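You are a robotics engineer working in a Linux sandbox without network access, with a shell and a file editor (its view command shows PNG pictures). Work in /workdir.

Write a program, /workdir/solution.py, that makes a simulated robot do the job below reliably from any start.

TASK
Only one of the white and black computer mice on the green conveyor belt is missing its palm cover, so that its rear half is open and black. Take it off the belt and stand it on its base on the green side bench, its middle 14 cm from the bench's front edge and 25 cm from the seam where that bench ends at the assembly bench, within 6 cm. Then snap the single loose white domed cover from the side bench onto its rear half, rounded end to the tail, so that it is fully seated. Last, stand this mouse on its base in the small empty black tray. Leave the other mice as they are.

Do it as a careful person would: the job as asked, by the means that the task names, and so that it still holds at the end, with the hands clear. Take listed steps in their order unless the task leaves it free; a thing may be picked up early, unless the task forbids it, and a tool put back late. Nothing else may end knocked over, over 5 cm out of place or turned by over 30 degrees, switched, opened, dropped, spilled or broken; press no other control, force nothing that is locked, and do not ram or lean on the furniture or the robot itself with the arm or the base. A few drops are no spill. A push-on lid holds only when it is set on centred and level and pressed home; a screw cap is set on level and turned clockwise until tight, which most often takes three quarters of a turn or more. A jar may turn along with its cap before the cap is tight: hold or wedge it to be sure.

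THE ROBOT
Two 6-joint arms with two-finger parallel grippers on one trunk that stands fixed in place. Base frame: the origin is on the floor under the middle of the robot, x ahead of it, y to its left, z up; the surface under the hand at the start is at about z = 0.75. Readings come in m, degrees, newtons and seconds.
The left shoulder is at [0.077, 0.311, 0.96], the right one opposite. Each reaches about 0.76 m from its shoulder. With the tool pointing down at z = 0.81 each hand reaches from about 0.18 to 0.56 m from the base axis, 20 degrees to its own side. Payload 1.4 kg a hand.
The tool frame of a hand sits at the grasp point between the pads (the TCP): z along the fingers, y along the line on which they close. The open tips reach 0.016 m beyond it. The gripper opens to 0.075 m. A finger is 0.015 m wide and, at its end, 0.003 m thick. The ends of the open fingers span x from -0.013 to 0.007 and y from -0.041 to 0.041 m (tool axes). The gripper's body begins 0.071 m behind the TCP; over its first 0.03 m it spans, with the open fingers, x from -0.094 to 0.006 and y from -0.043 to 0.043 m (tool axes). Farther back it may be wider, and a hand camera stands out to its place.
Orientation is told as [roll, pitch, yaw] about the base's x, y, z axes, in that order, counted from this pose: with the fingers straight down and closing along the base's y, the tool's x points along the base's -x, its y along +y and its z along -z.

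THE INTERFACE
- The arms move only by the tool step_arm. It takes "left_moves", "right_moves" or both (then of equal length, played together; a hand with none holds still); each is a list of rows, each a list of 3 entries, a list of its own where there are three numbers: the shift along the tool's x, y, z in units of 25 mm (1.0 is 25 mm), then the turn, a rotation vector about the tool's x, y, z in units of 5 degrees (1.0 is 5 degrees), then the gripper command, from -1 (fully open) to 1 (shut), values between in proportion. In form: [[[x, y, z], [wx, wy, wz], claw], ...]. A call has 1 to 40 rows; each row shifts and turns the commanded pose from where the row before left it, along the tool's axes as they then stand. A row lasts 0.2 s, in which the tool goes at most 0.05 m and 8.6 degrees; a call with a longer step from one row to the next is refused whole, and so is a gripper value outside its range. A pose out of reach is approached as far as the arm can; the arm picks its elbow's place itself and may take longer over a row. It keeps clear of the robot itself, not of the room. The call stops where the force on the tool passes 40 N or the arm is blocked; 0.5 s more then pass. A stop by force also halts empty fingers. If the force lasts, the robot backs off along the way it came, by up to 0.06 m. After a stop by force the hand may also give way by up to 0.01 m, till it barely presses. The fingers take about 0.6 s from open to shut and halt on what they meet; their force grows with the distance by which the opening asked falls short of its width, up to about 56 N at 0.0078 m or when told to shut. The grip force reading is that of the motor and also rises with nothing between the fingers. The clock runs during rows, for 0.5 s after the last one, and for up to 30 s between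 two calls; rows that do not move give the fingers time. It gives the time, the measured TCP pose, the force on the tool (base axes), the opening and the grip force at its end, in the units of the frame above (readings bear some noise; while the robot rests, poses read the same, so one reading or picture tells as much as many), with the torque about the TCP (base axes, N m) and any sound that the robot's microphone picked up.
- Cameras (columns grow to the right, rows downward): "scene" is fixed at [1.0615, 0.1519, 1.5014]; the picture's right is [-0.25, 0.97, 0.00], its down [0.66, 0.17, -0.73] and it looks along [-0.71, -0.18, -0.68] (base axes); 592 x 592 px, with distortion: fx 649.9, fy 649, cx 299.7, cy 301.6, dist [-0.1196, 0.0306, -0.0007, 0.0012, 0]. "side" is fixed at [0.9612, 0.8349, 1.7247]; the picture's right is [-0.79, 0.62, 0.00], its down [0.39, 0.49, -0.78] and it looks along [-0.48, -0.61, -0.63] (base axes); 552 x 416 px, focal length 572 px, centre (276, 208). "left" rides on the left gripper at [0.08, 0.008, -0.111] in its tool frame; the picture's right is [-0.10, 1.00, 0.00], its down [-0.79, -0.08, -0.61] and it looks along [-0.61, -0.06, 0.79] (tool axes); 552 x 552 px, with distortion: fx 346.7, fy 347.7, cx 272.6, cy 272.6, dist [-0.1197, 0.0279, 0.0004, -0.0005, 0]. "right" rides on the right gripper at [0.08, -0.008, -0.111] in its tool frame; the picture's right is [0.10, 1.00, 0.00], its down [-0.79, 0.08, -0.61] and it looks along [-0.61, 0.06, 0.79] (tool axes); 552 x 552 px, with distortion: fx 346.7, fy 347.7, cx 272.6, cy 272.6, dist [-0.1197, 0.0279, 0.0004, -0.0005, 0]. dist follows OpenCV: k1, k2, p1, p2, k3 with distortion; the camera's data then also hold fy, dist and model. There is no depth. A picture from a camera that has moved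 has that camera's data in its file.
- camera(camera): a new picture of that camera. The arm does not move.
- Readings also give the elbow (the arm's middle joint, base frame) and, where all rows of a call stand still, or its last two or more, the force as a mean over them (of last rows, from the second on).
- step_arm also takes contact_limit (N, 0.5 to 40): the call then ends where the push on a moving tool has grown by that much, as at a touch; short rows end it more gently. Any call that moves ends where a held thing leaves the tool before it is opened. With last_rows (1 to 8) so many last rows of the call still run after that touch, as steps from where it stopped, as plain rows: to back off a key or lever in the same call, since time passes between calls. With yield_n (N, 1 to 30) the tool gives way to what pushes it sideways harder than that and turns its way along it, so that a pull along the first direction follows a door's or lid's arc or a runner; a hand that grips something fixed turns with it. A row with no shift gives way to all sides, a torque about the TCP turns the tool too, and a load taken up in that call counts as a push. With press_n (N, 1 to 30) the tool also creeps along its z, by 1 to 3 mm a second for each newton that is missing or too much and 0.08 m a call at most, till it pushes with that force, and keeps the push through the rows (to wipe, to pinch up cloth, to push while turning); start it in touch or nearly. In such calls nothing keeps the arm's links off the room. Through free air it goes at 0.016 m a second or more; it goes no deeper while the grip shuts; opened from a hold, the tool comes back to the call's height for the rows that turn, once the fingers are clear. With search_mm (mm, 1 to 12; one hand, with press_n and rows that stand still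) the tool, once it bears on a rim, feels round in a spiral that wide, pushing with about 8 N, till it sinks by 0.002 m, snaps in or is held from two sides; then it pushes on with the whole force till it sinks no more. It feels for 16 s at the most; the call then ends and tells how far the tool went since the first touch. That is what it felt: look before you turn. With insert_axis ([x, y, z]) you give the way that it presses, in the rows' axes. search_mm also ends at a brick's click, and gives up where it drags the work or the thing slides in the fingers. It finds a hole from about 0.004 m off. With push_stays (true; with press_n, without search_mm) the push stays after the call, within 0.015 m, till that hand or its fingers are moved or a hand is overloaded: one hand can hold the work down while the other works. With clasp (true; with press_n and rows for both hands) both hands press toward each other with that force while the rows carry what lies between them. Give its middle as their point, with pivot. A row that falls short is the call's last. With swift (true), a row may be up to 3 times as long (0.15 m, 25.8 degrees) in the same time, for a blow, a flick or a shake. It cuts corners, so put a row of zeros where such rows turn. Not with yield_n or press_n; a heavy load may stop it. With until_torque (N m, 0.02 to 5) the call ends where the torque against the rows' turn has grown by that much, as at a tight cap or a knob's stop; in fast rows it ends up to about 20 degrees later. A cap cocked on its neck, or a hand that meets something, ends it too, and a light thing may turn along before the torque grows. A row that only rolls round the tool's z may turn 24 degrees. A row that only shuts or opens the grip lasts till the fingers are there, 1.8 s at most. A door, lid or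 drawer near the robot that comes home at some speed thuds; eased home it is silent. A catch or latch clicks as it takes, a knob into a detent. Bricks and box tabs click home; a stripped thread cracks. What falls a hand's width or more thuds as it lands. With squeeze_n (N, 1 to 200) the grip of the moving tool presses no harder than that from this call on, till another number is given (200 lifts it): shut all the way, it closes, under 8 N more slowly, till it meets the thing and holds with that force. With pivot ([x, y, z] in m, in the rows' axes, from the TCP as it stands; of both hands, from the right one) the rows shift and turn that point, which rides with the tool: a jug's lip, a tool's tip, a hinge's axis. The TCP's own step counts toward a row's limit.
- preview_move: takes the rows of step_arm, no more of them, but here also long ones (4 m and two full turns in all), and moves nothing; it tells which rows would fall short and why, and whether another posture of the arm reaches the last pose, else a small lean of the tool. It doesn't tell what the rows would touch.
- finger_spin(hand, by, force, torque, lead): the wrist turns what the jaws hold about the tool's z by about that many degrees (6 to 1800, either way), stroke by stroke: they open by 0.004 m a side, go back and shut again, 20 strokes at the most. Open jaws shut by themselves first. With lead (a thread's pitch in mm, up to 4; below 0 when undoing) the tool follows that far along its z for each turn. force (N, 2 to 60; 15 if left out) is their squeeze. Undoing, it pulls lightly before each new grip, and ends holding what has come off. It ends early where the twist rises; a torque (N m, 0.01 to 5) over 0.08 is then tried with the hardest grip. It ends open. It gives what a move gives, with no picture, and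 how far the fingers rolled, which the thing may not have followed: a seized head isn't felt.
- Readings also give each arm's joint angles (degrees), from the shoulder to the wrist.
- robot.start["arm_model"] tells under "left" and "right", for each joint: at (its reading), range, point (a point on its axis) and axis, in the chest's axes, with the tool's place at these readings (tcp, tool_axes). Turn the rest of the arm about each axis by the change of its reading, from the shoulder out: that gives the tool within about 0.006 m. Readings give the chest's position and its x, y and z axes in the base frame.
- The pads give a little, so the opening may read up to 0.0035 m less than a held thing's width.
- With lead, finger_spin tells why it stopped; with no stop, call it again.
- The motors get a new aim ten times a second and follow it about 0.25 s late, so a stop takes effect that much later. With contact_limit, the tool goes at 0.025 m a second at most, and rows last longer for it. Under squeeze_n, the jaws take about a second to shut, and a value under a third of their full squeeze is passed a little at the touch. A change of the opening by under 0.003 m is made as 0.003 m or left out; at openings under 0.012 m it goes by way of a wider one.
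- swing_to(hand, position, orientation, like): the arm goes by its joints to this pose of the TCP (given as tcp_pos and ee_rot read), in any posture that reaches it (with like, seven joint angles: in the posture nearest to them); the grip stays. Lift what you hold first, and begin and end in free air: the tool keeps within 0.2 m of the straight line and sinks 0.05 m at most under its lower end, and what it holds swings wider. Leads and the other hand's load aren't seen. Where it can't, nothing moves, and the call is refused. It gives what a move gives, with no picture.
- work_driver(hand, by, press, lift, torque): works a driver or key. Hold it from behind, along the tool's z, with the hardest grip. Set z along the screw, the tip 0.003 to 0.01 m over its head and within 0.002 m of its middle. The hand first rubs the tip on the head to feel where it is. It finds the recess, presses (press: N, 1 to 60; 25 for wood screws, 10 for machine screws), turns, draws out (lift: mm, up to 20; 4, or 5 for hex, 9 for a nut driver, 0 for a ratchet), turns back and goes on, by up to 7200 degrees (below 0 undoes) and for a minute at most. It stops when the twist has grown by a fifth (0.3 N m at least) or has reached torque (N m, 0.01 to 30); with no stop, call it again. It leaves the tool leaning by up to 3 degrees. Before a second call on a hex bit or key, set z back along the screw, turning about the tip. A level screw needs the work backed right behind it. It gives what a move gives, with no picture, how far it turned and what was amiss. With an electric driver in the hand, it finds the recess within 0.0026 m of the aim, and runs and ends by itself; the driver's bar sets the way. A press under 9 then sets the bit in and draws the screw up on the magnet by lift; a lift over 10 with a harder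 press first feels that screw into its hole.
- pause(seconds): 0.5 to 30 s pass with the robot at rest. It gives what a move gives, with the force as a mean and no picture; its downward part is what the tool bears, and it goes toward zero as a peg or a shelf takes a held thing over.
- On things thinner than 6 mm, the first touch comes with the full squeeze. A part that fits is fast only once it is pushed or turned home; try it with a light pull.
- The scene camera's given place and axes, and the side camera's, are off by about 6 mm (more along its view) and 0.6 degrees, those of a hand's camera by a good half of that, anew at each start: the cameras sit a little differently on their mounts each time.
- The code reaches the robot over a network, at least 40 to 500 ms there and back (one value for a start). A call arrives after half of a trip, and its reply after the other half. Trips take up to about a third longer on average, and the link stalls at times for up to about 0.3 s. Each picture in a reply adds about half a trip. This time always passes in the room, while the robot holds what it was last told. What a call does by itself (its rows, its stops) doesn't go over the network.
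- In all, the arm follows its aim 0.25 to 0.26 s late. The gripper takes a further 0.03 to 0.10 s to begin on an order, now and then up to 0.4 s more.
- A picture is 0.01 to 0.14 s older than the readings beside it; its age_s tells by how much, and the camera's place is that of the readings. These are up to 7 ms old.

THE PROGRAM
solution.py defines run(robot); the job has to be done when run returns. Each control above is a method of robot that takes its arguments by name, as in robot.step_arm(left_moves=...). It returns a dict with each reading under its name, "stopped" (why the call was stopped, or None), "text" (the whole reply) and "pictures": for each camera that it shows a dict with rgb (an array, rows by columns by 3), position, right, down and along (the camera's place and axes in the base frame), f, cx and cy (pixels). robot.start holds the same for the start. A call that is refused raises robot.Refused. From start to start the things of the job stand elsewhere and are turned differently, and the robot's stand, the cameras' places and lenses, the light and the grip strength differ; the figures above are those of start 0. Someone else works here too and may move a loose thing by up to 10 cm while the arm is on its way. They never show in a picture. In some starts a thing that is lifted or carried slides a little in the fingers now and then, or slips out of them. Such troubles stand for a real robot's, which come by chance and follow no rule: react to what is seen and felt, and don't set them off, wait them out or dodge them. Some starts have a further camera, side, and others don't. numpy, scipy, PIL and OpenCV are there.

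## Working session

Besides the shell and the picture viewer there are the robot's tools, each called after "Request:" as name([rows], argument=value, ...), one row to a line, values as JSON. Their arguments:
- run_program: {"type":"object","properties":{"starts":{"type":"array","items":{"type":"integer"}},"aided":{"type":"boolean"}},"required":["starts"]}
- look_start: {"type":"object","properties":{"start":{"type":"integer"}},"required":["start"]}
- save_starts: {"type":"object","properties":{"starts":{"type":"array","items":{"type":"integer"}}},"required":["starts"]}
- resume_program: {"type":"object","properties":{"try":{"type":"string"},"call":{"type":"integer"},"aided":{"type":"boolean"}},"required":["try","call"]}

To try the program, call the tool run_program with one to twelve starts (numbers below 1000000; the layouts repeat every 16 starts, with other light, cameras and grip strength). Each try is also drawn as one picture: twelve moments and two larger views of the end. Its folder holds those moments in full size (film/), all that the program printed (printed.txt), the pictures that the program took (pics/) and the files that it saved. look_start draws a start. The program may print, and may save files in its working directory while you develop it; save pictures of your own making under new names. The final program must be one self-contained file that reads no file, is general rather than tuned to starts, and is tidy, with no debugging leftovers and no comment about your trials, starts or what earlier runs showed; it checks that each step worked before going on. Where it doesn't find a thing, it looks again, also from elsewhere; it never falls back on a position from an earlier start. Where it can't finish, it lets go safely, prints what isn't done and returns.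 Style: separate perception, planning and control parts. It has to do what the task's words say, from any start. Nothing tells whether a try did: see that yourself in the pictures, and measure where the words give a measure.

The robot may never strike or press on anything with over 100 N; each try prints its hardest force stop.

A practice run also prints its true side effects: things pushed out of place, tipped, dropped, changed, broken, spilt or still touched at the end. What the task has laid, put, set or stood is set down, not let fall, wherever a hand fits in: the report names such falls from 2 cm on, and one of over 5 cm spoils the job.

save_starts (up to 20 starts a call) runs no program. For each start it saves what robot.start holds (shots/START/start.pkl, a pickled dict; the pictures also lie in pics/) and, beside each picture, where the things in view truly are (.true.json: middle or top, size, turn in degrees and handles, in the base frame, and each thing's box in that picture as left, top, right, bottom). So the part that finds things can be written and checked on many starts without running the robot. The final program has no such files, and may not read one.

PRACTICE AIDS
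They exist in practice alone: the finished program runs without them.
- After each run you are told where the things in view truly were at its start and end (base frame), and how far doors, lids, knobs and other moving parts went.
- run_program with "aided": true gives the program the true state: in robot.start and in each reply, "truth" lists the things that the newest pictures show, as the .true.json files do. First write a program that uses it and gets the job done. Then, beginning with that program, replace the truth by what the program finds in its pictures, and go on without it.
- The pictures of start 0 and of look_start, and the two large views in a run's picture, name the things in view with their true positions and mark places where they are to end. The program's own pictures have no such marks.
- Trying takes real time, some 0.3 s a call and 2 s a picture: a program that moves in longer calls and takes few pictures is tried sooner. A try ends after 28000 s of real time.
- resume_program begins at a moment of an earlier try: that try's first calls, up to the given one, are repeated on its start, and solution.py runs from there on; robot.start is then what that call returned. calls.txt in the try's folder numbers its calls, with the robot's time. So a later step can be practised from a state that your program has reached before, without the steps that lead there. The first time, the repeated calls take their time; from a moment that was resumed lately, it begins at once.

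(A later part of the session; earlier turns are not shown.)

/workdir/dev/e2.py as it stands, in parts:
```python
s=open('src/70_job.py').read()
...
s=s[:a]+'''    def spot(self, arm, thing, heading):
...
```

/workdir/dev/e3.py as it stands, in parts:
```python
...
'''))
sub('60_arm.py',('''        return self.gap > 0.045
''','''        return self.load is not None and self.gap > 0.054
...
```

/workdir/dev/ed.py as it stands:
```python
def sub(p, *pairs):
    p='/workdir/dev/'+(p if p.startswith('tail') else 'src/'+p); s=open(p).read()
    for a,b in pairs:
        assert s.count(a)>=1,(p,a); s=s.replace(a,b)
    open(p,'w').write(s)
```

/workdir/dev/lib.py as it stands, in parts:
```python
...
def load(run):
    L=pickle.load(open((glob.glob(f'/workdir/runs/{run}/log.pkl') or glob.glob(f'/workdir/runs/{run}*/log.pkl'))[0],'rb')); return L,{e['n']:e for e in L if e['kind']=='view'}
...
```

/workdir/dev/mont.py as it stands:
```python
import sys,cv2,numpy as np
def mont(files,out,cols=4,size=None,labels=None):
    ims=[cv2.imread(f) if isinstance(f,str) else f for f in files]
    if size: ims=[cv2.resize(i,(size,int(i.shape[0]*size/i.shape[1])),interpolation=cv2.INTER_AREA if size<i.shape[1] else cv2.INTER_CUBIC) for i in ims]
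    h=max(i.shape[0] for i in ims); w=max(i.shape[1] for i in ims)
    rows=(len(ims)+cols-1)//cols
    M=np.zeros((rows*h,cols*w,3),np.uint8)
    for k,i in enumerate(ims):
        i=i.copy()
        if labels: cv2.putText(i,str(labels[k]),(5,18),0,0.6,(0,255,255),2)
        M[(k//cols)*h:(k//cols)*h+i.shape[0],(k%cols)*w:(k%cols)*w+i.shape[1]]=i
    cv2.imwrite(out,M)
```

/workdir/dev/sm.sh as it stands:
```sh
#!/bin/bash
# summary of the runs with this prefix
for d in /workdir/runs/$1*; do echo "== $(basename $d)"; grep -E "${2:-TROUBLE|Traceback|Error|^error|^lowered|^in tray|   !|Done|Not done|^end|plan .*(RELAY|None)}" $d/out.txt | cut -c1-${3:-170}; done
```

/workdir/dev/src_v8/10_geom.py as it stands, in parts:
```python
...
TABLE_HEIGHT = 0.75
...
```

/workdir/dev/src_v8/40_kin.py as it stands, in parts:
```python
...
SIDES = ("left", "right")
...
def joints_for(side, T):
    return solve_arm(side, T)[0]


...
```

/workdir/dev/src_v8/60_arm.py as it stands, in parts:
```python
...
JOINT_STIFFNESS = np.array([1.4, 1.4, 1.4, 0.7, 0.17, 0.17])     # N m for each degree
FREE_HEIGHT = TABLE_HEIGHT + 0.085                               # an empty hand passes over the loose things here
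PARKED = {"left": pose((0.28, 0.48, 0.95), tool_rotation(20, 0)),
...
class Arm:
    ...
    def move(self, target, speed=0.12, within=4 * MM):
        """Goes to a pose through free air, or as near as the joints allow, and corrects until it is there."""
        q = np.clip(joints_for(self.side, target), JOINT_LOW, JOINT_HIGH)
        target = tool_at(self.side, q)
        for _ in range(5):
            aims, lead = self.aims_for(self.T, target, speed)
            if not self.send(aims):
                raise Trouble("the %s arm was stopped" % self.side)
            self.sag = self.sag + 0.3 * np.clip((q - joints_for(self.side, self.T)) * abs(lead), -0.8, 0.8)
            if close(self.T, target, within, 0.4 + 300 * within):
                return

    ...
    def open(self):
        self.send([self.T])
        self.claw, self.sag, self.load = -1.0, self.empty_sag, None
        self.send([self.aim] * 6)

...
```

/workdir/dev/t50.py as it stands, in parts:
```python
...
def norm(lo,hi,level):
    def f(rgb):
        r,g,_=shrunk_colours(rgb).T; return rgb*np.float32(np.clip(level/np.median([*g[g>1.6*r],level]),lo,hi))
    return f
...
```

```bash
cd /workdir/dev; export OMP_NUM_THREADS=1 OPENBLAS_NUM_THREADS=1; ./sm.sh 052 "TROUBLE|^error|^in tray|   !|RELAY" 150 | grep -v "heard: snap"; cat > t64.py <<'EOF'
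from lib import *
S=[];
for f in sorted(glob.glob('/workdir/runs/05[2-9]*/log.pkl')):
    L=pickle.load(open(f,'rb')); s=np.array([e['sag'] for e in L if e['kind']=='sag']); S.append(s)
    tr=[e for e in L if e['kind']=='track']
    F=[np.linalg.norm(e['reply'].get(h+'_wrist_force',[0])) for e in L if e['kind']=='call' for h in SIDES]
    print(f.split('/')[-2],'sag min',s.min(0).round(1),'max',s.max(0).round(1),'Fmax %.0f'%max(F))
EOF
python t64.py
```

```text
== 052_start242544
error 94 [ 0.1 -0.1  0.6  0.1 -0.1 -0.2] True
error 107 [ 0.1  0.1 -0.4 -0.1 -0.2 -0.2] True
in tray [-1.5  1.5  1.1 -0.7  0.1 -7.8] True
== 052_start269730
error 89 [ 0.5 -0.6  0.7 -0.3 -0.  -0.1] True
error 102 [ 0.1 -0.2 -0.7 -0.6 -0.2  0. ] True
in tray [ -0.7   0.8   3.9  -1.1   1.3 179.5] True
== 052_start363003
error 96 [ 0.4 -0.1  1.6  0.4 -0.8 -0.6] True
error 112 [ 0.2  0.  -0.  -0.  -0.6 -0.4] True
in tray [  -1.5    4.3    4.3    0.7    1.6 -179.7] True
== 052_start421060
error 86 [-0.2  0.1  0.9  0.1  0.2  0.6] True
error 99 [ 0.1  0.3 -0.   0.1  0.5  0.5] True
in tray [ 4.6 -3.8  4.1  0.3 -0.2 -7.7] True
== 052_start431752
error 102 [ 0.1 -0.7  0.4 -0.2 -0.3  0.1] True
error 115 [ 0.2 -0.1 -0.9 -0.4 -0.1  0.1] True
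in tray [  2.5  -2.2   1.7  -0.1  -3.7 164.9] True
== 052_start440517
   ! 16 step_arm ['heard: click, click']
error 85 [ 0.5 -0.3  1.2  0.3 -0.2 -0.1] True
error 98 [ 0.2  0.1 -0.3 -0.1 -0.3 -0.1] True
in tray [ 5.2 -0.2  1.3 -2.4 -0.9  0.1] True
== 052_start533537
error 83 [-0.2  0.   1.1  0.2  0.5  0.5] True
error 96 [ 0.   0.2 -0.4 -0.2  0.6  0.5] True
in tray [  -4.7   -0.9    0.8   -2.3   -1.3 -151.2] True
== 052_start577098
error 86 [-0.2 -0.1  0.9  0.2 -0.4 -0.3] True
error 100 [ 0.3  0.1 -0.1  0.  -0.2 -0.4] True
in tray [  -4.4   10.     7.2   -1.1   -1.  -158.7] True
== 052_start587593
   ! 40 step_arm ['stopped in row 19 (left hand): the held thing left the tool; the commanded pose is now the measured one']
   TROUBLE 40 the left arm was stopped ['stand_on_bench', 'fetch', 'move', 'move']
error 151 [ 0.3  0.6  0.6  0.3 -0.1  0.4] True
error 165 [ 0.3  0.7 -0.9 -0.   0.1  0.3] True
in tray [ 2.   3.   0.9 -0.1 -0.1 -7.8] True
== 052_start647431
error 84 [ 0.3 -0.1  1.   0.1 -0.3  0.1] True
error 98 [ 0.   0.1 -1.  -0.5 -0.5  0.2] True
in tray [ 1.  -2.3  1.5 -2.5 -0.4  0. ] True
== 052_start761299
error 88 [ 0.3  0.   1.2  0.3  0.  -0.3] True
error 103 [ 0.   0.  -0.4 -0.3  0.2 -0.1] True
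in tray [ -2.5  -0.7   4.4  -0.9  -1.5 179.9] True
== 052_start771958
error 86 [-0.2  0.1  0.  -0.5  0.   0.8] True
error 99 [ 0.1  0.1 -0.9 -0.6  0.   0.7] True
in tray [  -1.3   -2.1    4.7    0.9    1.8 -173. ] True
052_start242544 sag min [-0.1 -0.6 -0.2 -0.5 -0.  -0.1] max [0.1 0.2 0.7 0.1 0.2 0.2] Fmax 25
052_start269730 sag min [-0.2 -0.8 -1.  -0.2 -0.1 -0.1] max [0.1 0.7 0.3 0.6 0.2 0.4] Fmax 24
052_start363003 sag min [-0.  -1.1 -0.1 -0.6 -0.1 -0.2] max [0.2 0.1 0.6 0.3 0.2 0.1] Fmax 22
052_start421060 sag min [-0.1 -0.4 -0.5 -0.3 -0.1 -0.2] max [0.2 0.4 0.1 0.4 0.1 0.2] Fmax 24
052_start431752 sag min [-0.2 -0.9 -0.6 -1.  -0.3 -0.1] max [0.2 0.4 0.5 0.3 0.2 0.2] Fmax 25
052_start440517 sag min [-0.1 -0.3 -0.3 -0.4 -0.2 -0.2] max [0.2 0.1 0.4 0.2 0.1 0.1] Fmax 24
052_start533537 sag min [-0.2 -0.5 -0.3 -0.3 -0.2 -0.1] max [0.  0.1 0.1 0.2 0.2 0.2] Fmax 23
052_start577098 sag min [-0.  -0.4 -0.8 -0.6 -0.1 -0.2] max [ 0.1  0.3  0.1  0.1  0.2 -0. ] Fmax 25
052_start587593 sag min [-0.2 -0.5 -0.7 -0.9 -0.2 -0.2] max [0.3 0.5 0.6 0.5 0.4 0.2] Fmax 25
052_start647431 sag min [-0.2 -0.6 -0.5 -0.8 -0.1 -0.1] max [0.1 0.2 0.8 0.1 0.3 0.3] Fmax 27
052_start761299 sag min [-0.1 -0.3 -0.5 -0.4 -0.2 -0.1] max [0.2 0.3 0.4 0.3 0.2 0.2] Fmax 23
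052_start771958 sag min [-0.2 -0.5 -0.5 -0.3 -0.2 -0.2] max [0.1 0.2 0.1 0.5 0.5 0.1] Fmax 24
```

```bash
cd /workdir/dev; python - <<'EOF'
from ed import sub
sub('60_arm.py',('''            self.sag = self.sag + 0.3 * np.clip((q - joints_for(self.side, self.T)) * abs(lead), -0.8, 0.8)
''','''            short = np.clip((q - joints_for(self.side, self.T)) * abs(lead), -0.8, 0.8)
            self.sag = np.clip(self.sag + 0.3 * short, -MOST_SAG, MOST_SAG)
'''),('''FREE_HEIGHT = TABLE_HEIGHT + 0.085 ''','''MOST_SAG = 2.0                                                   # degrees; so a blocked hand doesn't push ever harder
FREE_HEIGHT = TABLE_HEIGHT + 0.085 '''))
EOF
awk 'length>120' src/*.py; ./build.sh tail.py
```

```text
1726 ../solution.py
```

Request:
run_program(starts=[331420,817757,513006,799919,732464,454929,476546,440995,315364,324885,449846,971095])

```text
start 331420: the program ran to its end; ended at 245 s after 160 calls; force stops 0; side effects: none; picture: runs/053_start331420/film.png
truly, at the start (base frame, m): loose-covered mouse middle [0.614, 0.251, 0.772], turned -90.0 degrees; side bench top [0.29, 0.18, 0.75], turned -90.0 degrees; black tray top [0.321, -0.15, 0.754], turned 156.0 degrees; black parts tray middle [0.321, -0.15, 0.76], turned 156.0 degrees; white palm cover middle [0.29, 0.03, 0.762], turned -90.0 degrees; frosted light guide middle [0.465, -0.115, 0.757], turned -81.0 degrees; frosted light guide middle [0.48, -0.138, 0.759], turned 0.0 degrees; frosted light guide middle [0.493, -0.125, 0.752], turned -157.0 degrees; frosted light guide middle [0.495, -0.139, 0.758], turned -134.0 degrees; frosted light guide middle [0.498, -0.151, 0.76], turned -110.0 degrees; frosted light guide middle [0.505, -0.164, 0.77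], turned -180.0 degrees; frosted light guide middle [0.506, -0.168, 0.761], turned -111.0 degrees; frosted light guide middle [0.52, -0.152, 0.767], turned 52.0 degrees; right mouse button middle [0.518, 0.111, 0.78], turned to -0.0 degrees (shut 0.0, open 1.0); scroll wheel middle [0.505, 0.096, 0.777], turned to -0.0 degrees (shut 0.0, open 360.0); left mouse button middle [0.524, 0.382, 0.78], turned to -0.0 degrees (shut 0.0, open 1.0)
truly, at the end (base frame, m): loose-covered mouse middle [0.319, -0.149, 0.773], turned -16.0 degrees; side bench top [0.29, 0.18, 0.75], turned -90.0 degrees; black tray top [0.321, -0.15, 0.754], turned 156.0 degrees; bag of light guides middle [0.305, 0.6, 0.798], turned -90.0 degrees; scroll wheel middle [0.516, 0.4, 0.777], turned to -0.0 degrees (shut 0.0, open 360.0); right mouse button middle [0.524, 0.418, 0.78], turned to -0.0 degrees (shut 0.0, open 1.0); left mouse button middle [0.524, 0.382, 0.78], turned to -0.0 degrees (shut 0.0, open 1.0); yellow speed button middle [0.541, 0.4, 0.787], slid to -0.0 (shut 0.0, open 0.001); yellow thumb button middle [0.538, 0.369, 0.775], slid to -0.0 (shut 0.0, open 0.001); finished mouse middle [0.551, 0.4, 0.772], turned -90.0 degrees; scroll wheel middle [0.309, -0.182, 0.778], turned to -0.0 degrees (shut 0.0, open 360.0); frosted light guide middle [0.561, 0.4, 0.781], turned -90.0 degrees; left mouse button middle [0.329, -0.18, 0.781], turned to -0.0 degrees (shut 0.0, open 1.0); right mouse button middle [0.294, -0.169, 0.781], turned to -0.0 degrees (shut 0.0, open 1.0); yellow speed button middle [0.316, -0.158, 0.788], slid to -0.0 (shut 0.0, open 0.001); yellow thumb button middle [0.345, -0.17, 0.776], slid to -0.0 (shut 0.0, open 0.001)
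truly, parts that move: right mouse button turns from 0 (shut) to 1 (open) degrees: -0 at the start, -0 to -0 on the way, -0 at the end; scroll wheel turns from 0 (shut) to 360 (open) degrees: -0 at the start, -0 to -0 on the way, -0 at the end; left mouse button turns from 0 (shut) to 1 (open) degrees: -0 at the start, -0 to -0 on the way, -0 at the end; scroll wheel turns from 0 (shut) to 360 (open) degrees: -0 at the start, -0 to -0 on the way, -0 at the end; right mouse button turns from 0 (shut) to 1 (open) degrees: -0 at the start, -0 to -0 on the way, -0 at the end; left mouse button turns from 0 (shut) to 1 (open) degrees: -0 at the start, -0 to -0 on the way, -0 at the end; yellow speed button slides from 0 (shut) to 1 (open) mm: -0 at the start, -0 to -0 on the way, -0 at the end; yellow thumb button slides from 0 (shut) to 1 (open) mm: -0 at the start, -0 to -0 on the way, -0 at the end
Done.
end 160 t=245

start 817757: the program ran to its end; ended at 278 s after 162 calls; force stops 0; side effects: none; picture: runs/053_start817757/film.png
truly, at the start (base frame, m): loose-covered mouse middle [0.686, 0.186, 0.772], turned -125.0 degrees; side bench top [0.34, 0.08, 0.75], turned -90.0 degrees; black tray top [0.356, -0.279, 0.754], turned 98.0 degrees; bag of light guides middle [0.355, 0.5, 0.798], turned -90.0 degrees; white palm cover middle [0.34, -0.07, 0.762], turned -90.0 degrees; black parts tray middle [0.356, -0.279, 0.76], turned 98.0 degrees; frosted light guide middle [0.515, -0.215, 0.757], turned -81.0 degrees; frosted light guide middle [0.53, -0.238, 0.759], turned 0.0 degrees; frosted light guide middle [0.543, -0.225, 0.752], turned -157.0 degrees; frosted light guide middle [0.545, -0.239, 0.758], turned -134.0 degrees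; frosted light guide middle [0.548, -0.251, 0.76], turned -110.0 degrees; frosted light guide middle [0.555, -0.264, 0.77], turned -180.0 degrees; frosted light guide middle [0.556, -0.268, 0.761], turned -111.0 degrees; frosted light guide middle [0.57, -0.252, 0.767], turned 52.0 degrees; frosted light guide middle [0.562, -0.274, 0.754], turned -131.0 degrees; frosted light guide middle [0.57, -0.275, 0.762], turned -8.0 degrees
truly, at the end (base frame, m): loose-covered mouse middle [0.353, -0.279, 0.773], turned 98.0 degrees; side bench top [0.34, 0.08, 0.75], turned -90.0 degrees; black tray top [0.356, -0.279, 0.754], turned 98.0 degrees; bag of light guides middle [0.355, 0.5, 0.798], turned -90.0 degrees; white palm cover middle [0.314, -0.284, 0.778], turned 98.0 degrees; frosted light guide middle [0.342, -0.28, 0.782], turned 98.0 degrees; yellow speed button middle [0.362, -0.277, 0.788], slid to -0.0 (shut 0.0, open 0.001); right mouse button middle [0.381, -0.293, 0.781], turned to -0.0 degrees (shut 0.0, open 1.0); scroll wheel middle [0.387, -0.274, 0.778], turned to -0.0 degrees (shut 0.0, open 360.0); black parts tray middle [0.356, -0.279, 0.76], turned 98.0 degrees; left mouse button middle [0.376, -0.257, 0.781], turned to -0.0 degrees (shut 0.0, open 1.0); yellow thumb button middle [0.361, -0.247, 0.776], slid to -0.0 (shut 0.0, open 0.001); left mouse button middle [0.554, 0.639, 0.78], turned to -0.0 degrees (shut 0.0, open 1.0); yellow thumb button middle [0.564, 0.623, 0.775], slid to -0.0 (shut 0.0, open 0.001); right mouse button middle [0.574, 0.318, 0.78], turned to -0.0 degrees (shut 0.0, open 1.0); scroll wheel middle [0.566, 0.3, 0.777], turned to -0.0 degrees (shut 0.0, open 360.0)
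truly, parts that move: left mouse button turns from 0 (shut) to 1 (open) degrees: -0 at the start, -0 to -0 on the way, -0 at the end; yellow thumb button slides from 0 (shut) to 1 (open) mm: -0 at the start, -0 to -0 on the way, -0 at the end; right mouse button turns from 0 (shut) to 1 (open) degrees: -0 at the start, -0 to -0 on the way, -0 at the end; scroll wheel turns from 0 (shut) to 360 (open) degrees: -0 at the start, -0 to -0 on the way, -0 at the end; right mouse button turns from 0 (shut) to 1 (open) degrees: -0 at the start, -0 to -0 on the way, -0 at the end; left mouse button turns from 0 (shut) to 1 (open) degrees: -0 at the start, -0 to -0 on the way, -0 at the end; yellow speed button slides from 0 (shut) to 1 (open) mm: -0 at the start, -0 to -0 on the way, -0 at the end; scroll wheel turns from 0 (shut) to 360 (open) degrees: -0 at the start, -0 to -0 on the way, -0 at the end
Done.
end 162 t=278

start 513006: the program ran to its end; ended at 434 s after 278 calls; force stops 0; side effects: none; picture: runs/053_start513006/film.png
truly, at the start (base frame, m): loose-covered mouse middle [0.714, 0.155, 0.772], turned -119.0 degrees; side bench top [0.34, 0.08, 0.75], turned -90.0 degrees; black tray top [0.38, -0.287, 0.754], turned -72.0 degrees; black parts tray middle [0.38, -0.287, 0.76], turned -72.0 degrees; white palm cover middle [0.34, -0.07, 0.762], turned -90.0 degrees; frosted light guide middle [0.515, -0.215, 0.757], turned -81.0 degrees; frosted light guide middle [0.53, -0.238, 0.759], turned 0.0 degrees; left mouse button middle [0.574, 0.282, 0.78], turned to -0.0 degrees (shut 0.0, open 1.0); frosted light guide middle [0.545, -0.239, 0.758], turned -134.0 degrees; frosted light guide middle [0.543, -0.225, 0.752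], turned -157.0 degrees; scroll wheel middle [0.566, 0.3, 0.777], turned to -0.0 degrees (shut 0.0, open 360.0); frosted light guide middle [0.548, -0.251, 0.76], turned -110.0 degrees; right mouse button middle [0.568, 0.011, 0.78], turned to -0.0 degrees (shut 0.0, open 1.0); frosted light guide middle [0.555, -0.264, 0.77], turned -180.0 degrees; scroll wheel middle [0.555, -0.004, 0.777], turned to -0.0 degrees (shut 0.0, open 360.0); yellow thumb button middle [0.588, 0.269, 0.775], slid to -0.0 (shut 0.0, open 0.001)
truly, at the end (base frame, m): loose-covered mouse middle [0.38, -0.29, 0.773], turned -80.0 degrees; side bench top [0.34, 0.08, 0.75], turned -90.0 degrees; black tray top [0.38, -0.287, 0.754], turned -72.0 degrees; bag of light guides middle [0.355, 0.5, 0.798], turned -90.0 degrees; left mouse button middle [0.357, -0.313, 0.781], turned to -0.0 degrees (shut 0.0, open 1.0); yellow thumb button middle [0.373, -0.323, 0.776], slid to -0.0 (shut 0.0, open 0.001); scroll wheel middle [0.346, -0.296, 0.778], turned to 0.0 degrees (shut 0.0, open 360.0); yellow speed button middle [0.371, -0.292, 0.788], slid to -0.0 (shut 0.0, open 0.001); right mouse button middle [0.351, -0.277, 0.781], turned to -0.0 degrees (shut 0.0, open 1.0); frosted light guide middle [0.391, -0.288, 0.782], turned -80.0 degrees; black parts tray middle [0.38, -0.287, 0.76], turned -72.0 degrees; white palm cover middle [0.418, -0.284, 0.778], turned -80.0 degrees; left mouse button middle [0.554, 0.639, 0.78], turned to -0.0 degrees (shut 0.0, open 1.0); right mouse button middle [0.574, 0.318, 0.78], turned to -0.0 degrees (shut 0.0, open 1.0); scroll wheel middle [0.566, 0.3, 0.777], turned to -0.0 degrees (shut 0.0, open 360.0); frosted light guide middle [0.53, -0.238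, 0.759], turned 0.0 degrees
truly, parts that move: left mouse button turns from 0 (shut) to 1 (open) degrees: -0 at the start, -0 to -0 on the way, -0 at the end; scroll wheel turns from 0 (shut) to 360 (open) degrees: -0 at the start, -0 to -0 on the way, -0 at the end; right mouse button turns from 0 (shut) to 1 (open) degrees: -0 at the start, -0 to -0 on the way, -0 at the end; scroll wheel turns from 0 (shut) to 360 (open) degrees: -0 at the start, -0 to -0 on the way, -0 at the end; yellow thumb button slides from 0 (shut) to 1 (open) mm: -0 at the start, -0 to -0 on the way, -0 at the end; right mouse button turns from 0 (shut) to 1 (open) degrees: -0 at the start, -0 to -0 on the way, -0 at the end; scroll wheel turns from 0 (shut) to 360 (open) degrees: -0 at the start, -0 to -0 on the way, 0 at the end; right mouse button turns from 0 (shut) to 1 (open) degrees: -0 at the start, -0 to -0 on the way, -0 at the end
Looking again, because the left arm was stopped
Looking again, because the left arm was stopped
Done.
end 278 t=433

start 799919: the program ran to its end; ended at 272 s after 173 calls; force stops 0; side effects: none; picture: runs/053_start799919/film.png
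truly, at the start (base frame, m): loose-covered mouse middle [0.645, 0.188, 0.772], turned -130.0 degrees; side bench top [0.34, 0.13, 0.75], turned -90.0 degrees; black tray top [0.352, -0.268, 0.754], turned 120.0 degrees; white palm cover middle [0.34, -0.02, 0.762], turned -90.0 degrees; black parts tray middle [0.352, -0.268, 0.76], turned 120.0 degrees; bag of light guides middle [0.355, 0.551, 0.798], turned -90.0 degrees; frosted light guide middle [0.515, -0.165, 0.757], turned -81.0 degrees; frosted light guide middle [0.53, -0.188, 0.759], turned 0.0 degrees; frosted light guide middle [0.543, -0.175, 0.752], turned -157.0 degrees; frosted light guide middle [0.545, -0.189, 0.758], turned -134.0 degrees; frosted light guide middle [0.548, -0.201, 0.76], turned -110.0 degrees; frosted light guide middle [0.555, -0.214, 0.77], turned -179.0 degrees; frosted light guide middle [0.556, -0.218, 0.761], turned -111.0 degrees; left mouse button middle [0.558, 0.026, 0.78], turned to -0.0 degrees (shut 0.0, open 1.0); yellow thumb button middle [0.568, 0.01, 0.775], slid to -0.0 (shut 0.0, open 0.001); frosted light guide middle [0.57, -0.202, 0.767], turned 52.0 degrees
truly, at the end (base frame, m): loose-covered mouse middle [0.355, -0.269, 0.773], turned 128.0 degrees; side bench top [0.34, 0.13, 0.75], turned -90.0 degrees; black tray top [0.352, -0.268, 0.754], turned 120.0 degrees; bag of light guides middle [0.355, 0.551, 0.798], turned -90.0 degrees; white palm cover middle [0.324, -0.293, 0.778], turned 127.0 degrees; frosted light guide middle [0.347, -0.276, 0.782], turned 128.0 degrees; yellow speed button middle [0.363, -0.263, 0.788], slid to -0.0 (shut 0.0, open 0.001); right mouse button middle [0.387, -0.267, 0.781], turned to -0.0 degrees (shut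 0.0, open 1.0); black parts tray middle [0.352, -0.268, 0.76], turned 120.0 degrees; yellow thumb button middle [0.346, -0.237, 0.776], slid to -0.0 (shut 0.0, open 0.001); left mouse button middle [0.365, -0.239, 0.781], turned to -0.0 degrees (shut 0.0, open 1.0); scroll wheel middle [0.382, -0.248, 0.778], turned to 0.0 degrees (shut 0.0, open 360.0); right mouse button middle [0.574, 0.368, 0.78], turned to -0.0 degrees (shut 0.0, open 1.0); scroll wheel middle [0.566, 0.35, 0.777], turned to -0.0 degrees (shut 0.0, open 360.0); left mouse button middle [0.574, 0.332, 0.78], turned to -0.0 degrees (shut 0.0, open 1.0); yellow speed button middle [0.591, 0.35, 0.787], slid to -0.0 (shut 0.0, open 0.001)
truly, parts that move: left mouse button turns from 0 (shut) to 1 (open) degrees: -0 at the start, -0 to -0 on the way, -0 at the end; yellow thumb button slides from 0 (shut) to 1 (open) mm: -0 at the start, -0 to -0 on the way, -0 at the end; right mouse button turns from 0 (shut) to 1 (open) degrees: -0 at the start, -0 to -0 on the way, -0 at the end; scroll wheel turns from 0 (shut) to 360 (open) degrees: -0 at the start, -0 to -0 on the way, 0 at the end; left mouse button turns from 0 (shut) to 1 (open) degrees: -0 at the start, -0 to -0 on the way, -0 at the end; yellow speed button slides from 0 (shut) to 1 (open) mm: -0 at the start, -0 to -0 on the way, -0 at the end; left mouse button turns from 0 (shut) to 1 (open) degrees: -0 at the start, -0 to -0 on the way, -0 at the end; scroll wheel turns from 0 (shut) to 360 (open) degrees: -0 at the start, -0 to -0 on the way, -0 at the end
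Done.
end 173 t=271

start 732464: the program ran to its end; ended at 383 s after 195 calls; force stops 0; side effects: none; picture: runs/053_start732464/film.png
truly, at the start (base frame, m): loose-covered mouse middle [0.583, 0.174, 0.772], turned 64.0 degrees; side bench top [0.34, 0.08, 0.75], turned -90.0 degrees; black tray top [0.318, -0.278, 0.754], turned 28.0 degrees; bag of light guides middle [0.355, 0.5, 0.798], turned -90.0 degrees; black parts tray middle [0.318, -0.278, 0.76], turned 28.0 degrees; white palm cover middle [0.34, -0.07, 0.762], turned -90.0 degrees; frosted light guide middle [0.515, -0.215, 0.757], turned -81.0 degrees; frosted light guide middle [0.53, -0.238, 0.759], turned 0.0 degrees; frosted light guide middle [0.545, -0.239, 0.758], turned -134.0 degrees; frosted light guide middle [0.543, -0.225, 0.752], turned -157.0 degrees; frosted light guide middle [0.548, -0.251, 0.76], turned -110.0 degrees; frosted light guide middle [0.555, -0.264, 0.77], turned -180.0 degrees; frosted light guide middle [0.556, -0.268, 0.761], turned -111.0 degrees; frosted light guide middle [0.57, -0.252, 0.767], turned 52.0 degrees; frosted light guide middle [0.562, -0.274, 0.754], turned -131.0 degrees; left mouse button middle [0.554, 0.639, 0.78], turned to -0.0 degrees (shut 0.0, open 1.0)
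truly, at the end (base frame, m): loose-covered mouse middle [0.317, -0.281, 0.773], turned 20.0 degrees; side bench top [0.34, 0.08, 0.75], turned -90.0 degrees; black tray top [0.318, -0.278, 0.754], turned 28.0 degrees; bag of light guides middle [0.355, 0.5, 0.798], turned -90.0 degrees; right mouse button middle [0.309, -0.313, 0.781], turned to -0.0 degrees (shut 0.0, open 1.0); scroll wheel middle [0.329, -0.314, 0.778], turned to -0.0 degrees (shut 0.0, open 360.0); yellow speed button middle [0.32, -0.29, 0.788], slid to -0.0 (shut 0.0, open 0.001); left mouse button middle [0.343, -0.3, 0.781], turned to -0.0 degrees (shut 0.0, open 1.0); frosted light guide middle [0.314, -0.271, 0.782], turned 20.0 degrees; yellow thumb button middle [0.35, -0.283, 0.776], slid to -0.0 (shut 0.0, open 0.001); black parts tray middle [0.318, -0.278, 0.76], turned 28.0 degrees; white palm cover middle [0.304, -0.245, 0.778], turned 19.0 degrees; left mouse button middle [0.554, 0.639, 0.78], turned to -0.0 degrees (shut 0.0, open 1.0); yellow thumb button middle [0.564, 0.623, 0.775], slid to -0.0 (shut 0.0, open 0.001); scroll wheel middle [0.55, 0.659, 0.777], turned to -0.0 degrees (shut 0.0, open 360.0); right mouse button middle [0.574, 0.318, 0.78], turned to -0.0 degrees (shut 0.0, open 1.0)
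truly, parts that move: left mouse button turns from 0 (shut) to 1 (open) degrees: -0 at the start, -0 to -0 on the way, -0 at the end; yellow thumb button slides from 0 (shut) to 1 (open) mm: -0 at the start, -0 to -0 on the way, -0 at the end; scroll wheel turns from 0 (shut) to 360 (open) degrees: -0 at the start, -0 to -0 on the way, -0 at the end; right mouse button turns from 0 (shut) to 1 (open) degrees: -0 at the start, -0 to -0 on the way, -0 at the end; scroll wheel turns from 0 (shut) to 360 (open) degrees: -0 at the start, -0 to -0 on the way, -0 at the end; yellow speed button slides from 0 (shut) to 1 (open) mm: -0 at the start, -0 to -0 on the way, -0 at the end; right mouse button turns from 0 (shut) to 1 (open) degrees: -0 at the start, -0 to -0 on the way, -0 at the end; left mouse button turns from 0 (shut) to 1 (open) degrees: -0 at the start, -0 to -0 on the way, -0 at the end
Looking again, because the left arm was stopped
Done.
end 195 t=383

start 454929: the program ran to its end; ended at 306 s after 155 calls; force stops 0; side effects: none; picture: runs/053_start454929/film.png
truly, at the start (base frame, m): loose-covered mouse middle [0.527, 0.21, 0.772], turned -153.0 degrees; side bench top [0.29, 0.13, 0.75], turned -90.0 degrees; black tray top [0.233, -0.307, 0.754], turned 3.0 degrees; bag of light guides middle [0.305, 0.55, 0.798], turned -90.0 degrees; white palm cover middle [0.29, -0.02, 0.762], turned -90.0 degrees; left mouse button middle [0.504, 0.689, 0.78], turned to -0.0 degrees (shut 0.0, open 1.0); yellow thumb button middle [0.514, 0.673, 0.775], slid to -0.0 (shut 0.0, open 0.001); frosted light guide middle [0.465, -0.165, 0.757], turned -81.0 degrees; black parts tray middle [0.233, -0.307, 0.76], turned 3.0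 degrees; scroll wheel middle [0.5, 0.709, 0.777], turned to -0.0 degrees (shut 0.0, open 360.0); frosted light guide middle [0.48, -0.188, 0.759], turned 0.0 degrees; yellow speed button middle [0.524, 0.703, 0.787], slid to -0.0 (shut 0.0, open 0.001); frosted light guide middle [0.495, -0.189, 0.758], turned -134.0 degrees; frosted light guide middle [0.493, -0.175, 0.752], turned -157.0 degrees; frosted light guide middle [0.498, -0.201, 0.76], turned -110.0 degrees; frosted light guide middle [0.505, -0.214, 0.77], turned -180.0 degrees
truly, at the end (base frame, m): loose-covered mouse middle [0.228, -0.314, 0.773], turned -154.0 degrees; side bench top [0.29, 0.13, 0.75], turned -90.0 degrees; black tray top [0.233, -0.307, 0.754], turned 3.0 degrees; bag of light guides middle [0.305, 0.55, 0.798], turned -90.0 degrees; white palm cover middle [0.245, -0.349, 0.778], turned -154.0 degrees; frosted light guide middle [0.233, -0.324, 0.782], turned -154.0 degrees; yellow speed button middle [0.224, -0.306, 0.788], slid to -0.0 (shut 0.0, open 0.001); yellow thumb button middle [0.195, -0.317, 0.776], slid to -0.0 (shut 0.0, open 0.001); left mouse button middle [0.2, -0.298, 0.781], turned to -0.0 degrees (shut 0.0, open 1.0); right mouse button middle [0.232, -0.282, 0.781], turned to -0.0 degrees (shut 0.0, open 1.0); black parts tray middle [0.233, -0.307, 0.76], turned 3.0 degrees; scroll wheel middle [0.213, -0.283, 0.778], turned to 0.0 degrees (shut 0.0, open 360.0); right mouse button middle [0.524, 0.368, 0.78], turned to -0.0 degrees (shut 0.0, open 1.0); scroll wheel middle [0.516, 0.35, 0.777], turned to -0.0 degrees (shut 0.0, open 360.0); left mouse button middle [0.524, 0.332, 0.78], turned to -0.0 degrees (shut 0.0, open 1.0); yellow speed button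 middle [0.541, 0.35, 0.787], slid to -0.0 (shut 0.0, open 0.001)
truly, parts that move: left mouse button turns from 0 (shut) to 1 (open) degrees: -0 at the start, -0 to -0 on the way, -0 at the end; yellow thumb button slides from 0 (shut) to 1 (open) mm: -0 at the start, -0 to -0 on the way, -0 at the end; scroll wheel turns from 0 (shut) to 360 (open) degrees: -0 at the start, -0 to -0 on the way, 0 at the end; yellow speed button slides from 0 (shut) to 1 (open) mm: -0 at the start, -0 to -0 on the way, -0 at the end; right mouse button turns from 0 (shut) to 1 (open) degrees: -0 at the start, -0 to -0 on the way, -0 at the end; scroll wheel turns from 0 (shut) to 360 (open) degrees: -0 at the start, -0 to -0 on the way, -0 at the end; left mouse button turns from 0 (shut) to 1 (open) degrees: -0 at the start, -0 to -0 on the way, -0 at the end; left mouse button turns from 0 (shut) to 1 (open) degrees: -0 at the start, -0 to -0 on the way, -0 at the end
Done.
end 155 t=306

start 476546: the program ran to its end; ended at 268 s after 155 calls; force stops 0; side effects: none; picture: runs/053_start476546/film.png
truly, at the start (base frame, m): loose-covered mouse middle [0.607, 0.21, 0.772], turned 120.0 degrees; side bench top [0.34, 0.13, 0.75], turned -90.0 degrees; black tray top [0.272, -0.299, 0.754], turned 167.0 degrees; bag of light guides middle [0.355, 0.55, 0.798], turned -90.0 degrees; white palm cover middle [0.34, -0.02, 0.762], turned -90.0 degrees; black parts tray middle [0.272, -0.299, 0.76], turned 167.0 degrees; frosted light guide middle [0.515, -0.165, 0.757], turned -81.0 degrees; frosted light guide middle [0.53, -0.188, 0.759], turned 0.0 degrees; frosted light guide middle [0.543, -0.175, 0.752], turned -157.0 degrees; frosted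 light guide middle [0.545, -0.189, 0.758], turned -134.0 degrees; left mouse button middle [0.558, 0.026, 0.78], turned to -0.0 degrees (shut 0.0, open 1.0); right mouse button middle [0.574, 0.368, 0.78], turned to -0.0 degrees (shut 0.0, open 1.0); scroll wheel middle [0.566, 0.35, 0.777], turned to -0.0 degrees (shut 0.0, open 360.0); frosted light guide middle [0.548, -0.201, 0.76], turned -110.0 degrees; scroll wheel middle [0.555, 0.046, 0.777], turned to -0.0 degrees (shut 0.0, open 360.0); yellow thumb button middle [0.568, 0.01, 0.775], slid to -0.0 (shut 0.0, open 0.001)
truly, at the end (base frame, m): loose-covered mouse middle [0.274, -0.305, 0.773], turned 167.0 degrees; side bench top [0.34, 0.13, 0.75], turned -90.0 degrees; black tray top [0.272, -0.299, 0.754], turned 167.0 degrees; bag of light guides middle [0.355, 0.55, 0.798], turned -90.0 degrees; white palm cover middle [0.266, -0.342, 0.778], turned 168.0 degrees; frosted light guide middle [0.272, -0.315, 0.782], turned 167.0 degrees; yellow speed button middle [0.277, -0.295, 0.788], slid to -0.0 (shut 0.0, open 0.001); right mouse button middle [0.298, -0.283, 0.781], turned to -0.0 degrees (shut 0.0, open 1.0); yellow thumb button middle [0.247, -0.285, 0.776], slid to -0.0 (shut 0.0, open 0.001); left mouse button middle [0.263, -0.275, 0.781], turned to -0.0 degrees (shut 0.0, open 1.0); black parts tray middle [0.272, -0.299, 0.76], turned 167.0 degrees; scroll wheel middle [0.282, -0.271, 0.778], turned to -0.0 degrees (shut 0.0, open 360.0); right mouse button middle [0.574, 0.368, 0.78], turned to -0.0 degrees (shut 0.0, open 1.0); scroll wheel middle [0.566, 0.35, 0.777], turned to -0.0 degrees (shut 0.0, open 360.0); left mouse button middle [0.574, 0.332, 0.78], turned to -0.0 degrees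 (shut 0.0, open 1.0); yellow speed button middle [0.591, 0.35, 0.787], slid to -0.0 (shut 0.0, open 0.001)
truly, parts that move: left mouse button turns from 0 (shut) to 1 (open) degrees: -0 at the start, -0 to -0 on the way, -0 at the end; right mouse button turns from 0 (shut) to 1 (open) degrees: -0 at the start, -0 to -0 on the way, -0 at the end; scroll wheel turns from 0 (shut) to 360 (open) degrees: -0 at the start, -0 to -0 on the way, -0 at the end; scroll wheel turns from 0 (shut) to 360 (open) degrees: -0 at the start, -0 to -0 on the way, -0 at the end; yellow thumb button slides from 0 (shut) to 1 (open) mm: -0 at the start, -0 to -0 on the way, -0 at the end; scroll wheel turns from 0 (shut) to 360 (open) degrees: -0 at the start, -0 to -0 on the way, -0 at the end; left mouse button turns from 0 (shut) to 1 (open) degrees: -0 at the start, -0 to -0 on the way, -0 at the end; yellow speed button slides from 0 (shut) to 1 (open) mm: -0 at the start, -0 to -0 on the way, -0 at the end
Done.
end 155 t=268

start 440995: the program ran to its end; ended at 283 s after 181 calls; force stops 0; side effects: none; picture: runs/053_start440995/film.png
truly, at the start (base frame, m): loose-covered mouse middle [0.597, 0.141, 0.772], turned -150.0 degrees; side bench top [0.34, 0.08, 0.75], turned -90.0 degrees; black tray top [0.317, -0.334, 0.754], turned -41.0 degrees; bag of light guides middle [0.355, 0.5, 0.798], turned -90.0 degrees; white palm cover middle [0.34, -0.07, 0.762], turned -90.0 degrees; black parts tray middle [0.317, -0.334, 0.76], turned -41.0 degrees; frosted light guide middle [0.515, -0.215, 0.757], turned -81.0 degrees; frosted light guide middle [0.53, -0.238, 0.759], turned 0.0 degrees; frosted light guide middle [0.543, -0.225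, 0.752], turned -157.0 degrees; frosted light guide middle [0.545, -0.239, 0.758], turned -134.0 degrees; frosted light guide middle [0.548, -0.251, 0.76], turned -110.0 degrees; frosted light guide middle [0.555, -0.264, 0.77], turned -180.0 degrees; frosted light guide middle [0.556, -0.268, 0.761], turned -111.0 degrees; frosted light guide middle [0.57, -0.252, 0.767], turned 52.0 degrees; left mouse button middle [0.554, 0.639, 0.78], turned to -0.0 degrees (shut 0.0, open 1.0); frosted light guide middle [0.562, -0.274, 0.754], turned -131.0 degrees
truly, at the end (base frame, m): loose-covered mouse middle [0.32, -0.336, 0.773], turned -49.0 degrees; side bench top [0.34, 0.08, 0.75], turned -90.0 degrees; black tray top [0.317, -0.334, 0.754], turned -41.0 degrees; bag of light guides middle [0.355, 0.5, 0.798], turned -90.0 degrees; left mouse button middle [0.312, -0.368, 0.781], turned to -0.0 degrees (shut 0.0, open 1.0); scroll wheel middle [0.294, -0.359, 0.778], turned to 0.0 degrees (shut 0.0, open 360.0); yellow speed button middle [0.312, -0.343, 0.788], slid to -0.0 (shut 0.0, open 0.001); yellow thumb button middle [0.33, -0.368, 0.776], slid to -0.0 (shut 0.0, open 0.001); right mouse button middle [0.288, -0.34, 0.781], turned to -0.0 degrees (shut 0.0, open 1.0); frosted light guide middle [0.328, -0.329, 0.782], turned -49.0 degrees; white palm cover middle [0.349, -0.311, 0.778], turned -49.0 degrees; black parts tray middle [0.317, -0.334, 0.76], turned -41.0 degrees; left mouse button middle [0.554, 0.639, 0.78], turned to -0.0 degrees (shut 0.0, open 1.0); yellow thumb button middle [0.564, 0.623, 0.775], slid to -0.0 (shut 0.0, open 0.001); scroll wheel middle [0.55, 0.659, 0.777], turned to -0.0 degrees (shut 0.0, open 360.0); right mouse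 button middle [0.574, 0.318, 0.78], turned to -0.0 degrees (shut 0.0, open 1.0)
truly, parts that move: left mouse button turns from 0 (shut) to 1 (open) degrees: -0 at the start, -0 to -0 on the way, -0 at the end; yellow thumb button slides from 0 (shut) to 1 (open) mm: -0 at the start, -0 to -0 on the way, -0 at the end; scroll wheel turns from 0 (shut) to 360 (open) degrees: -0 at the start, -0 to -0 on the way, -0 at the end; right mouse button turns from 0 (shut) to 1 (open) degrees: -0 at the start, -0 to -0 on the way, -0 at the end; scroll wheel turns from 0 (shut) to 360 (open) degrees: -0 at the start, -0 to -0 on the way, -0 at the end; yellow speed button slides from 0 (shut) to 1 (open) mm: -0 at the start, -0 to -0 on the way, -0 at the end; right mouse button turns from 0 (shut) to 1 (open) degrees: -0 at the start, -0 to -0 on the way, -0 at the end; left mouse button turns from 0 (shut) to 1 (open) degrees: -0 at the start, -0 to -0 on the way, -0 at the end
Done.
end 181 t=283

start 315364: the program ran to its end; ended at 279 s after 154 calls; force stops 0; side effects: none; picture: runs/053_start315364/film.png
truly, at the start (base frame, m): loose-covered mouse middle [0.576, 0.2, 0.772], turned -74.0 degrees; side bench top [0.34, 0.13, 0.75], turned -90.0 degrees; black tray top [0.292, -0.299, 0.754], turned 144.0 degrees; bag of light guides middle [0.355, 0.551, 0.798], turned -90.0 degrees; white palm cover middle [0.34, -0.02, 0.762], turned -90.0 degrees; black parts tray middle [0.292, -0.299, 0.76], turned 144.0 degrees; frosted light guide middle [0.515, -0.165, 0.757], turned -81.0 degrees; frosted light guide middle [0.53, -0.188, 0.759], turned 0.0 degrees; frosted light guide middle [0.543, -0.175, 0.752], turned -157.0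 degrees; frosted light guide middle [0.545, -0.189, 0.758], turned -134.0 degrees; frosted light guide middle [0.548, -0.201, 0.76], turned -110.0 degrees; frosted light guide middle [0.555, -0.214, 0.77], turned -179.0 degrees; frosted light guide middle [0.556, -0.218, 0.761], turned -111.0 degrees; left mouse button middle [0.558, 0.026, 0.78], turned to -0.0 degrees (shut 0.0, open 1.0); left mouse button middle [0.553, 0.689, 0.78], turned to -0.0 degrees (shut 0.0, open 1.0); frosted light guide middle [0.57, -0.202, 0.767], turned 52.0 degrees
truly, at the end (base frame, m): loose-covered mouse middle [0.292, -0.3, 0.773], turned -22.0 degrees; side bench top [0.34, 0.13, 0.75], turned -90.0 degrees; black tray top [0.292, -0.299, 0.754], turned 144.0 degrees; bag of light guides middle [0.355, 0.551, 0.798], turned -90.0 degrees; left mouse button middle [0.299, -0.331, 0.781], turned to -0.0 degrees (shut 0.0, open 1.0); scroll wheel middle [0.279, -0.332, 0.778], turned to -0.0 degrees (shut 0.0, open 360.0); yellow speed button middle [0.288, -0.308, 0.788], slid to -0.0 (shut 0.0, open 0.001); right mouse button middle [0.265, -0.317, 0.781], turned to -0.0 degrees (shut 0.0, open 1.0); yellow thumb button middle [0.316, -0.323, 0.776], slid to -0.0 (shut 0.0, open 0.001); frosted light guide middle [0.296, -0.29, 0.782], turned -22.0 degrees; black parts tray middle [0.292, -0.299, 0.76], turned 144.0 degrees; white palm cover middle [0.306, -0.264, 0.778], turned -23.0 degrees; right mouse button middle [0.574, 0.368, 0.78], turned to -0.0 degrees (shut 0.0, open 1.0); scroll wheel middle [0.566, 0.35, 0.777], turned to -0.0 degrees (shut 0.0, open 360.0); left mouse button middle [0.574, 0.332, 0.78], turned to -0.0 degrees (shut 0.0, open 1.0); yellow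 speed button middle [0.591, 0.35, 0.787], slid to -0.0 (shut 0.0, open 0.001)
truly, parts that move: left mouse button turns from 0 (shut) to 1 (open) degrees: -0 at the start, -0 to -0 on the way, -0 at the end; left mouse button turns from 0 (shut) to 1 (open) degrees: -0 at the start, -0 to -0 on the way, -0 at the end; left mouse button turns from 0 (shut) to 1 (open) degrees: -0 at the start, -0 to -0 on the way, -0 at the end; right mouse button turns from 0 (shut) to 1 (open) degrees: -0 at the start, -0 to -0 on the way, -0 at the end; scroll wheel turns from 0 (shut) to 360 (open) degrees: -0 at the start, -0 to -0 on the way, -0 at the end; left mouse button turns from 0 (shut) to 1 (open) degrees: -0 at the start, -0 to -0 on the way, -0 at the end; yellow speed button slides from 0 (shut) to 1 (open) mm: -0 at the start, -0 to -0 on the way, -0 at the end; yellow thumb button slides from 0 (shut) to 1 (open) mm: -0 at the start, -0 to -0 on the way, -0 at the end
Done.
end 154 t=278

start 324885: the program ran to its end; ended at 255 s after 157 calls; force stops 0; side effects: none; picture: runs/053_start324885/film.png
truly, at the start (base frame, m): loose-covered mouse middle [0.636, 0.129, 0.772], turned -155.0 degrees; side bench top [0.34, 0.08, 0.75], turned -90.0 degrees; black tray top [0.35, -0.358, 0.754], turned -168.0 degrees; white palm cover middle [0.34, -0.07, 0.762], turned -90.0 degrees; black parts tray middle [0.35, -0.358, 0.76], turned -168.0 degrees; frosted light guide middle [0.515, -0.215, 0.757], turned -81.0 degrees; frosted light guide middle [0.53, -0.238, 0.759], turned 0.0 degrees; frosted light guide middle [0.545, -0.239, 0.758], turned -134.0 degrees; frosted light guide middle [0.543, -0.225, 0.752], turned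 -157.0 degrees; frosted light guide middle [0.548, -0.251, 0.76], turned -110.0 degrees; frosted light guide middle [0.555, -0.264, 0.77], turned -180.0 degrees; frosted light guide middle [0.556, -0.268, 0.761], turned -111.0 degrees; frosted light guide middle [0.57, -0.252, 0.767], turned 52.0 degrees; frosted light guide middle [0.562, -0.274, 0.754], turned -131.0 degrees; frosted light guide middle [0.57, -0.275, 0.762], turned -8.0 degrees; frosted light guide middle [0.587, -0.265, 0.763], turned 95.0 degrees
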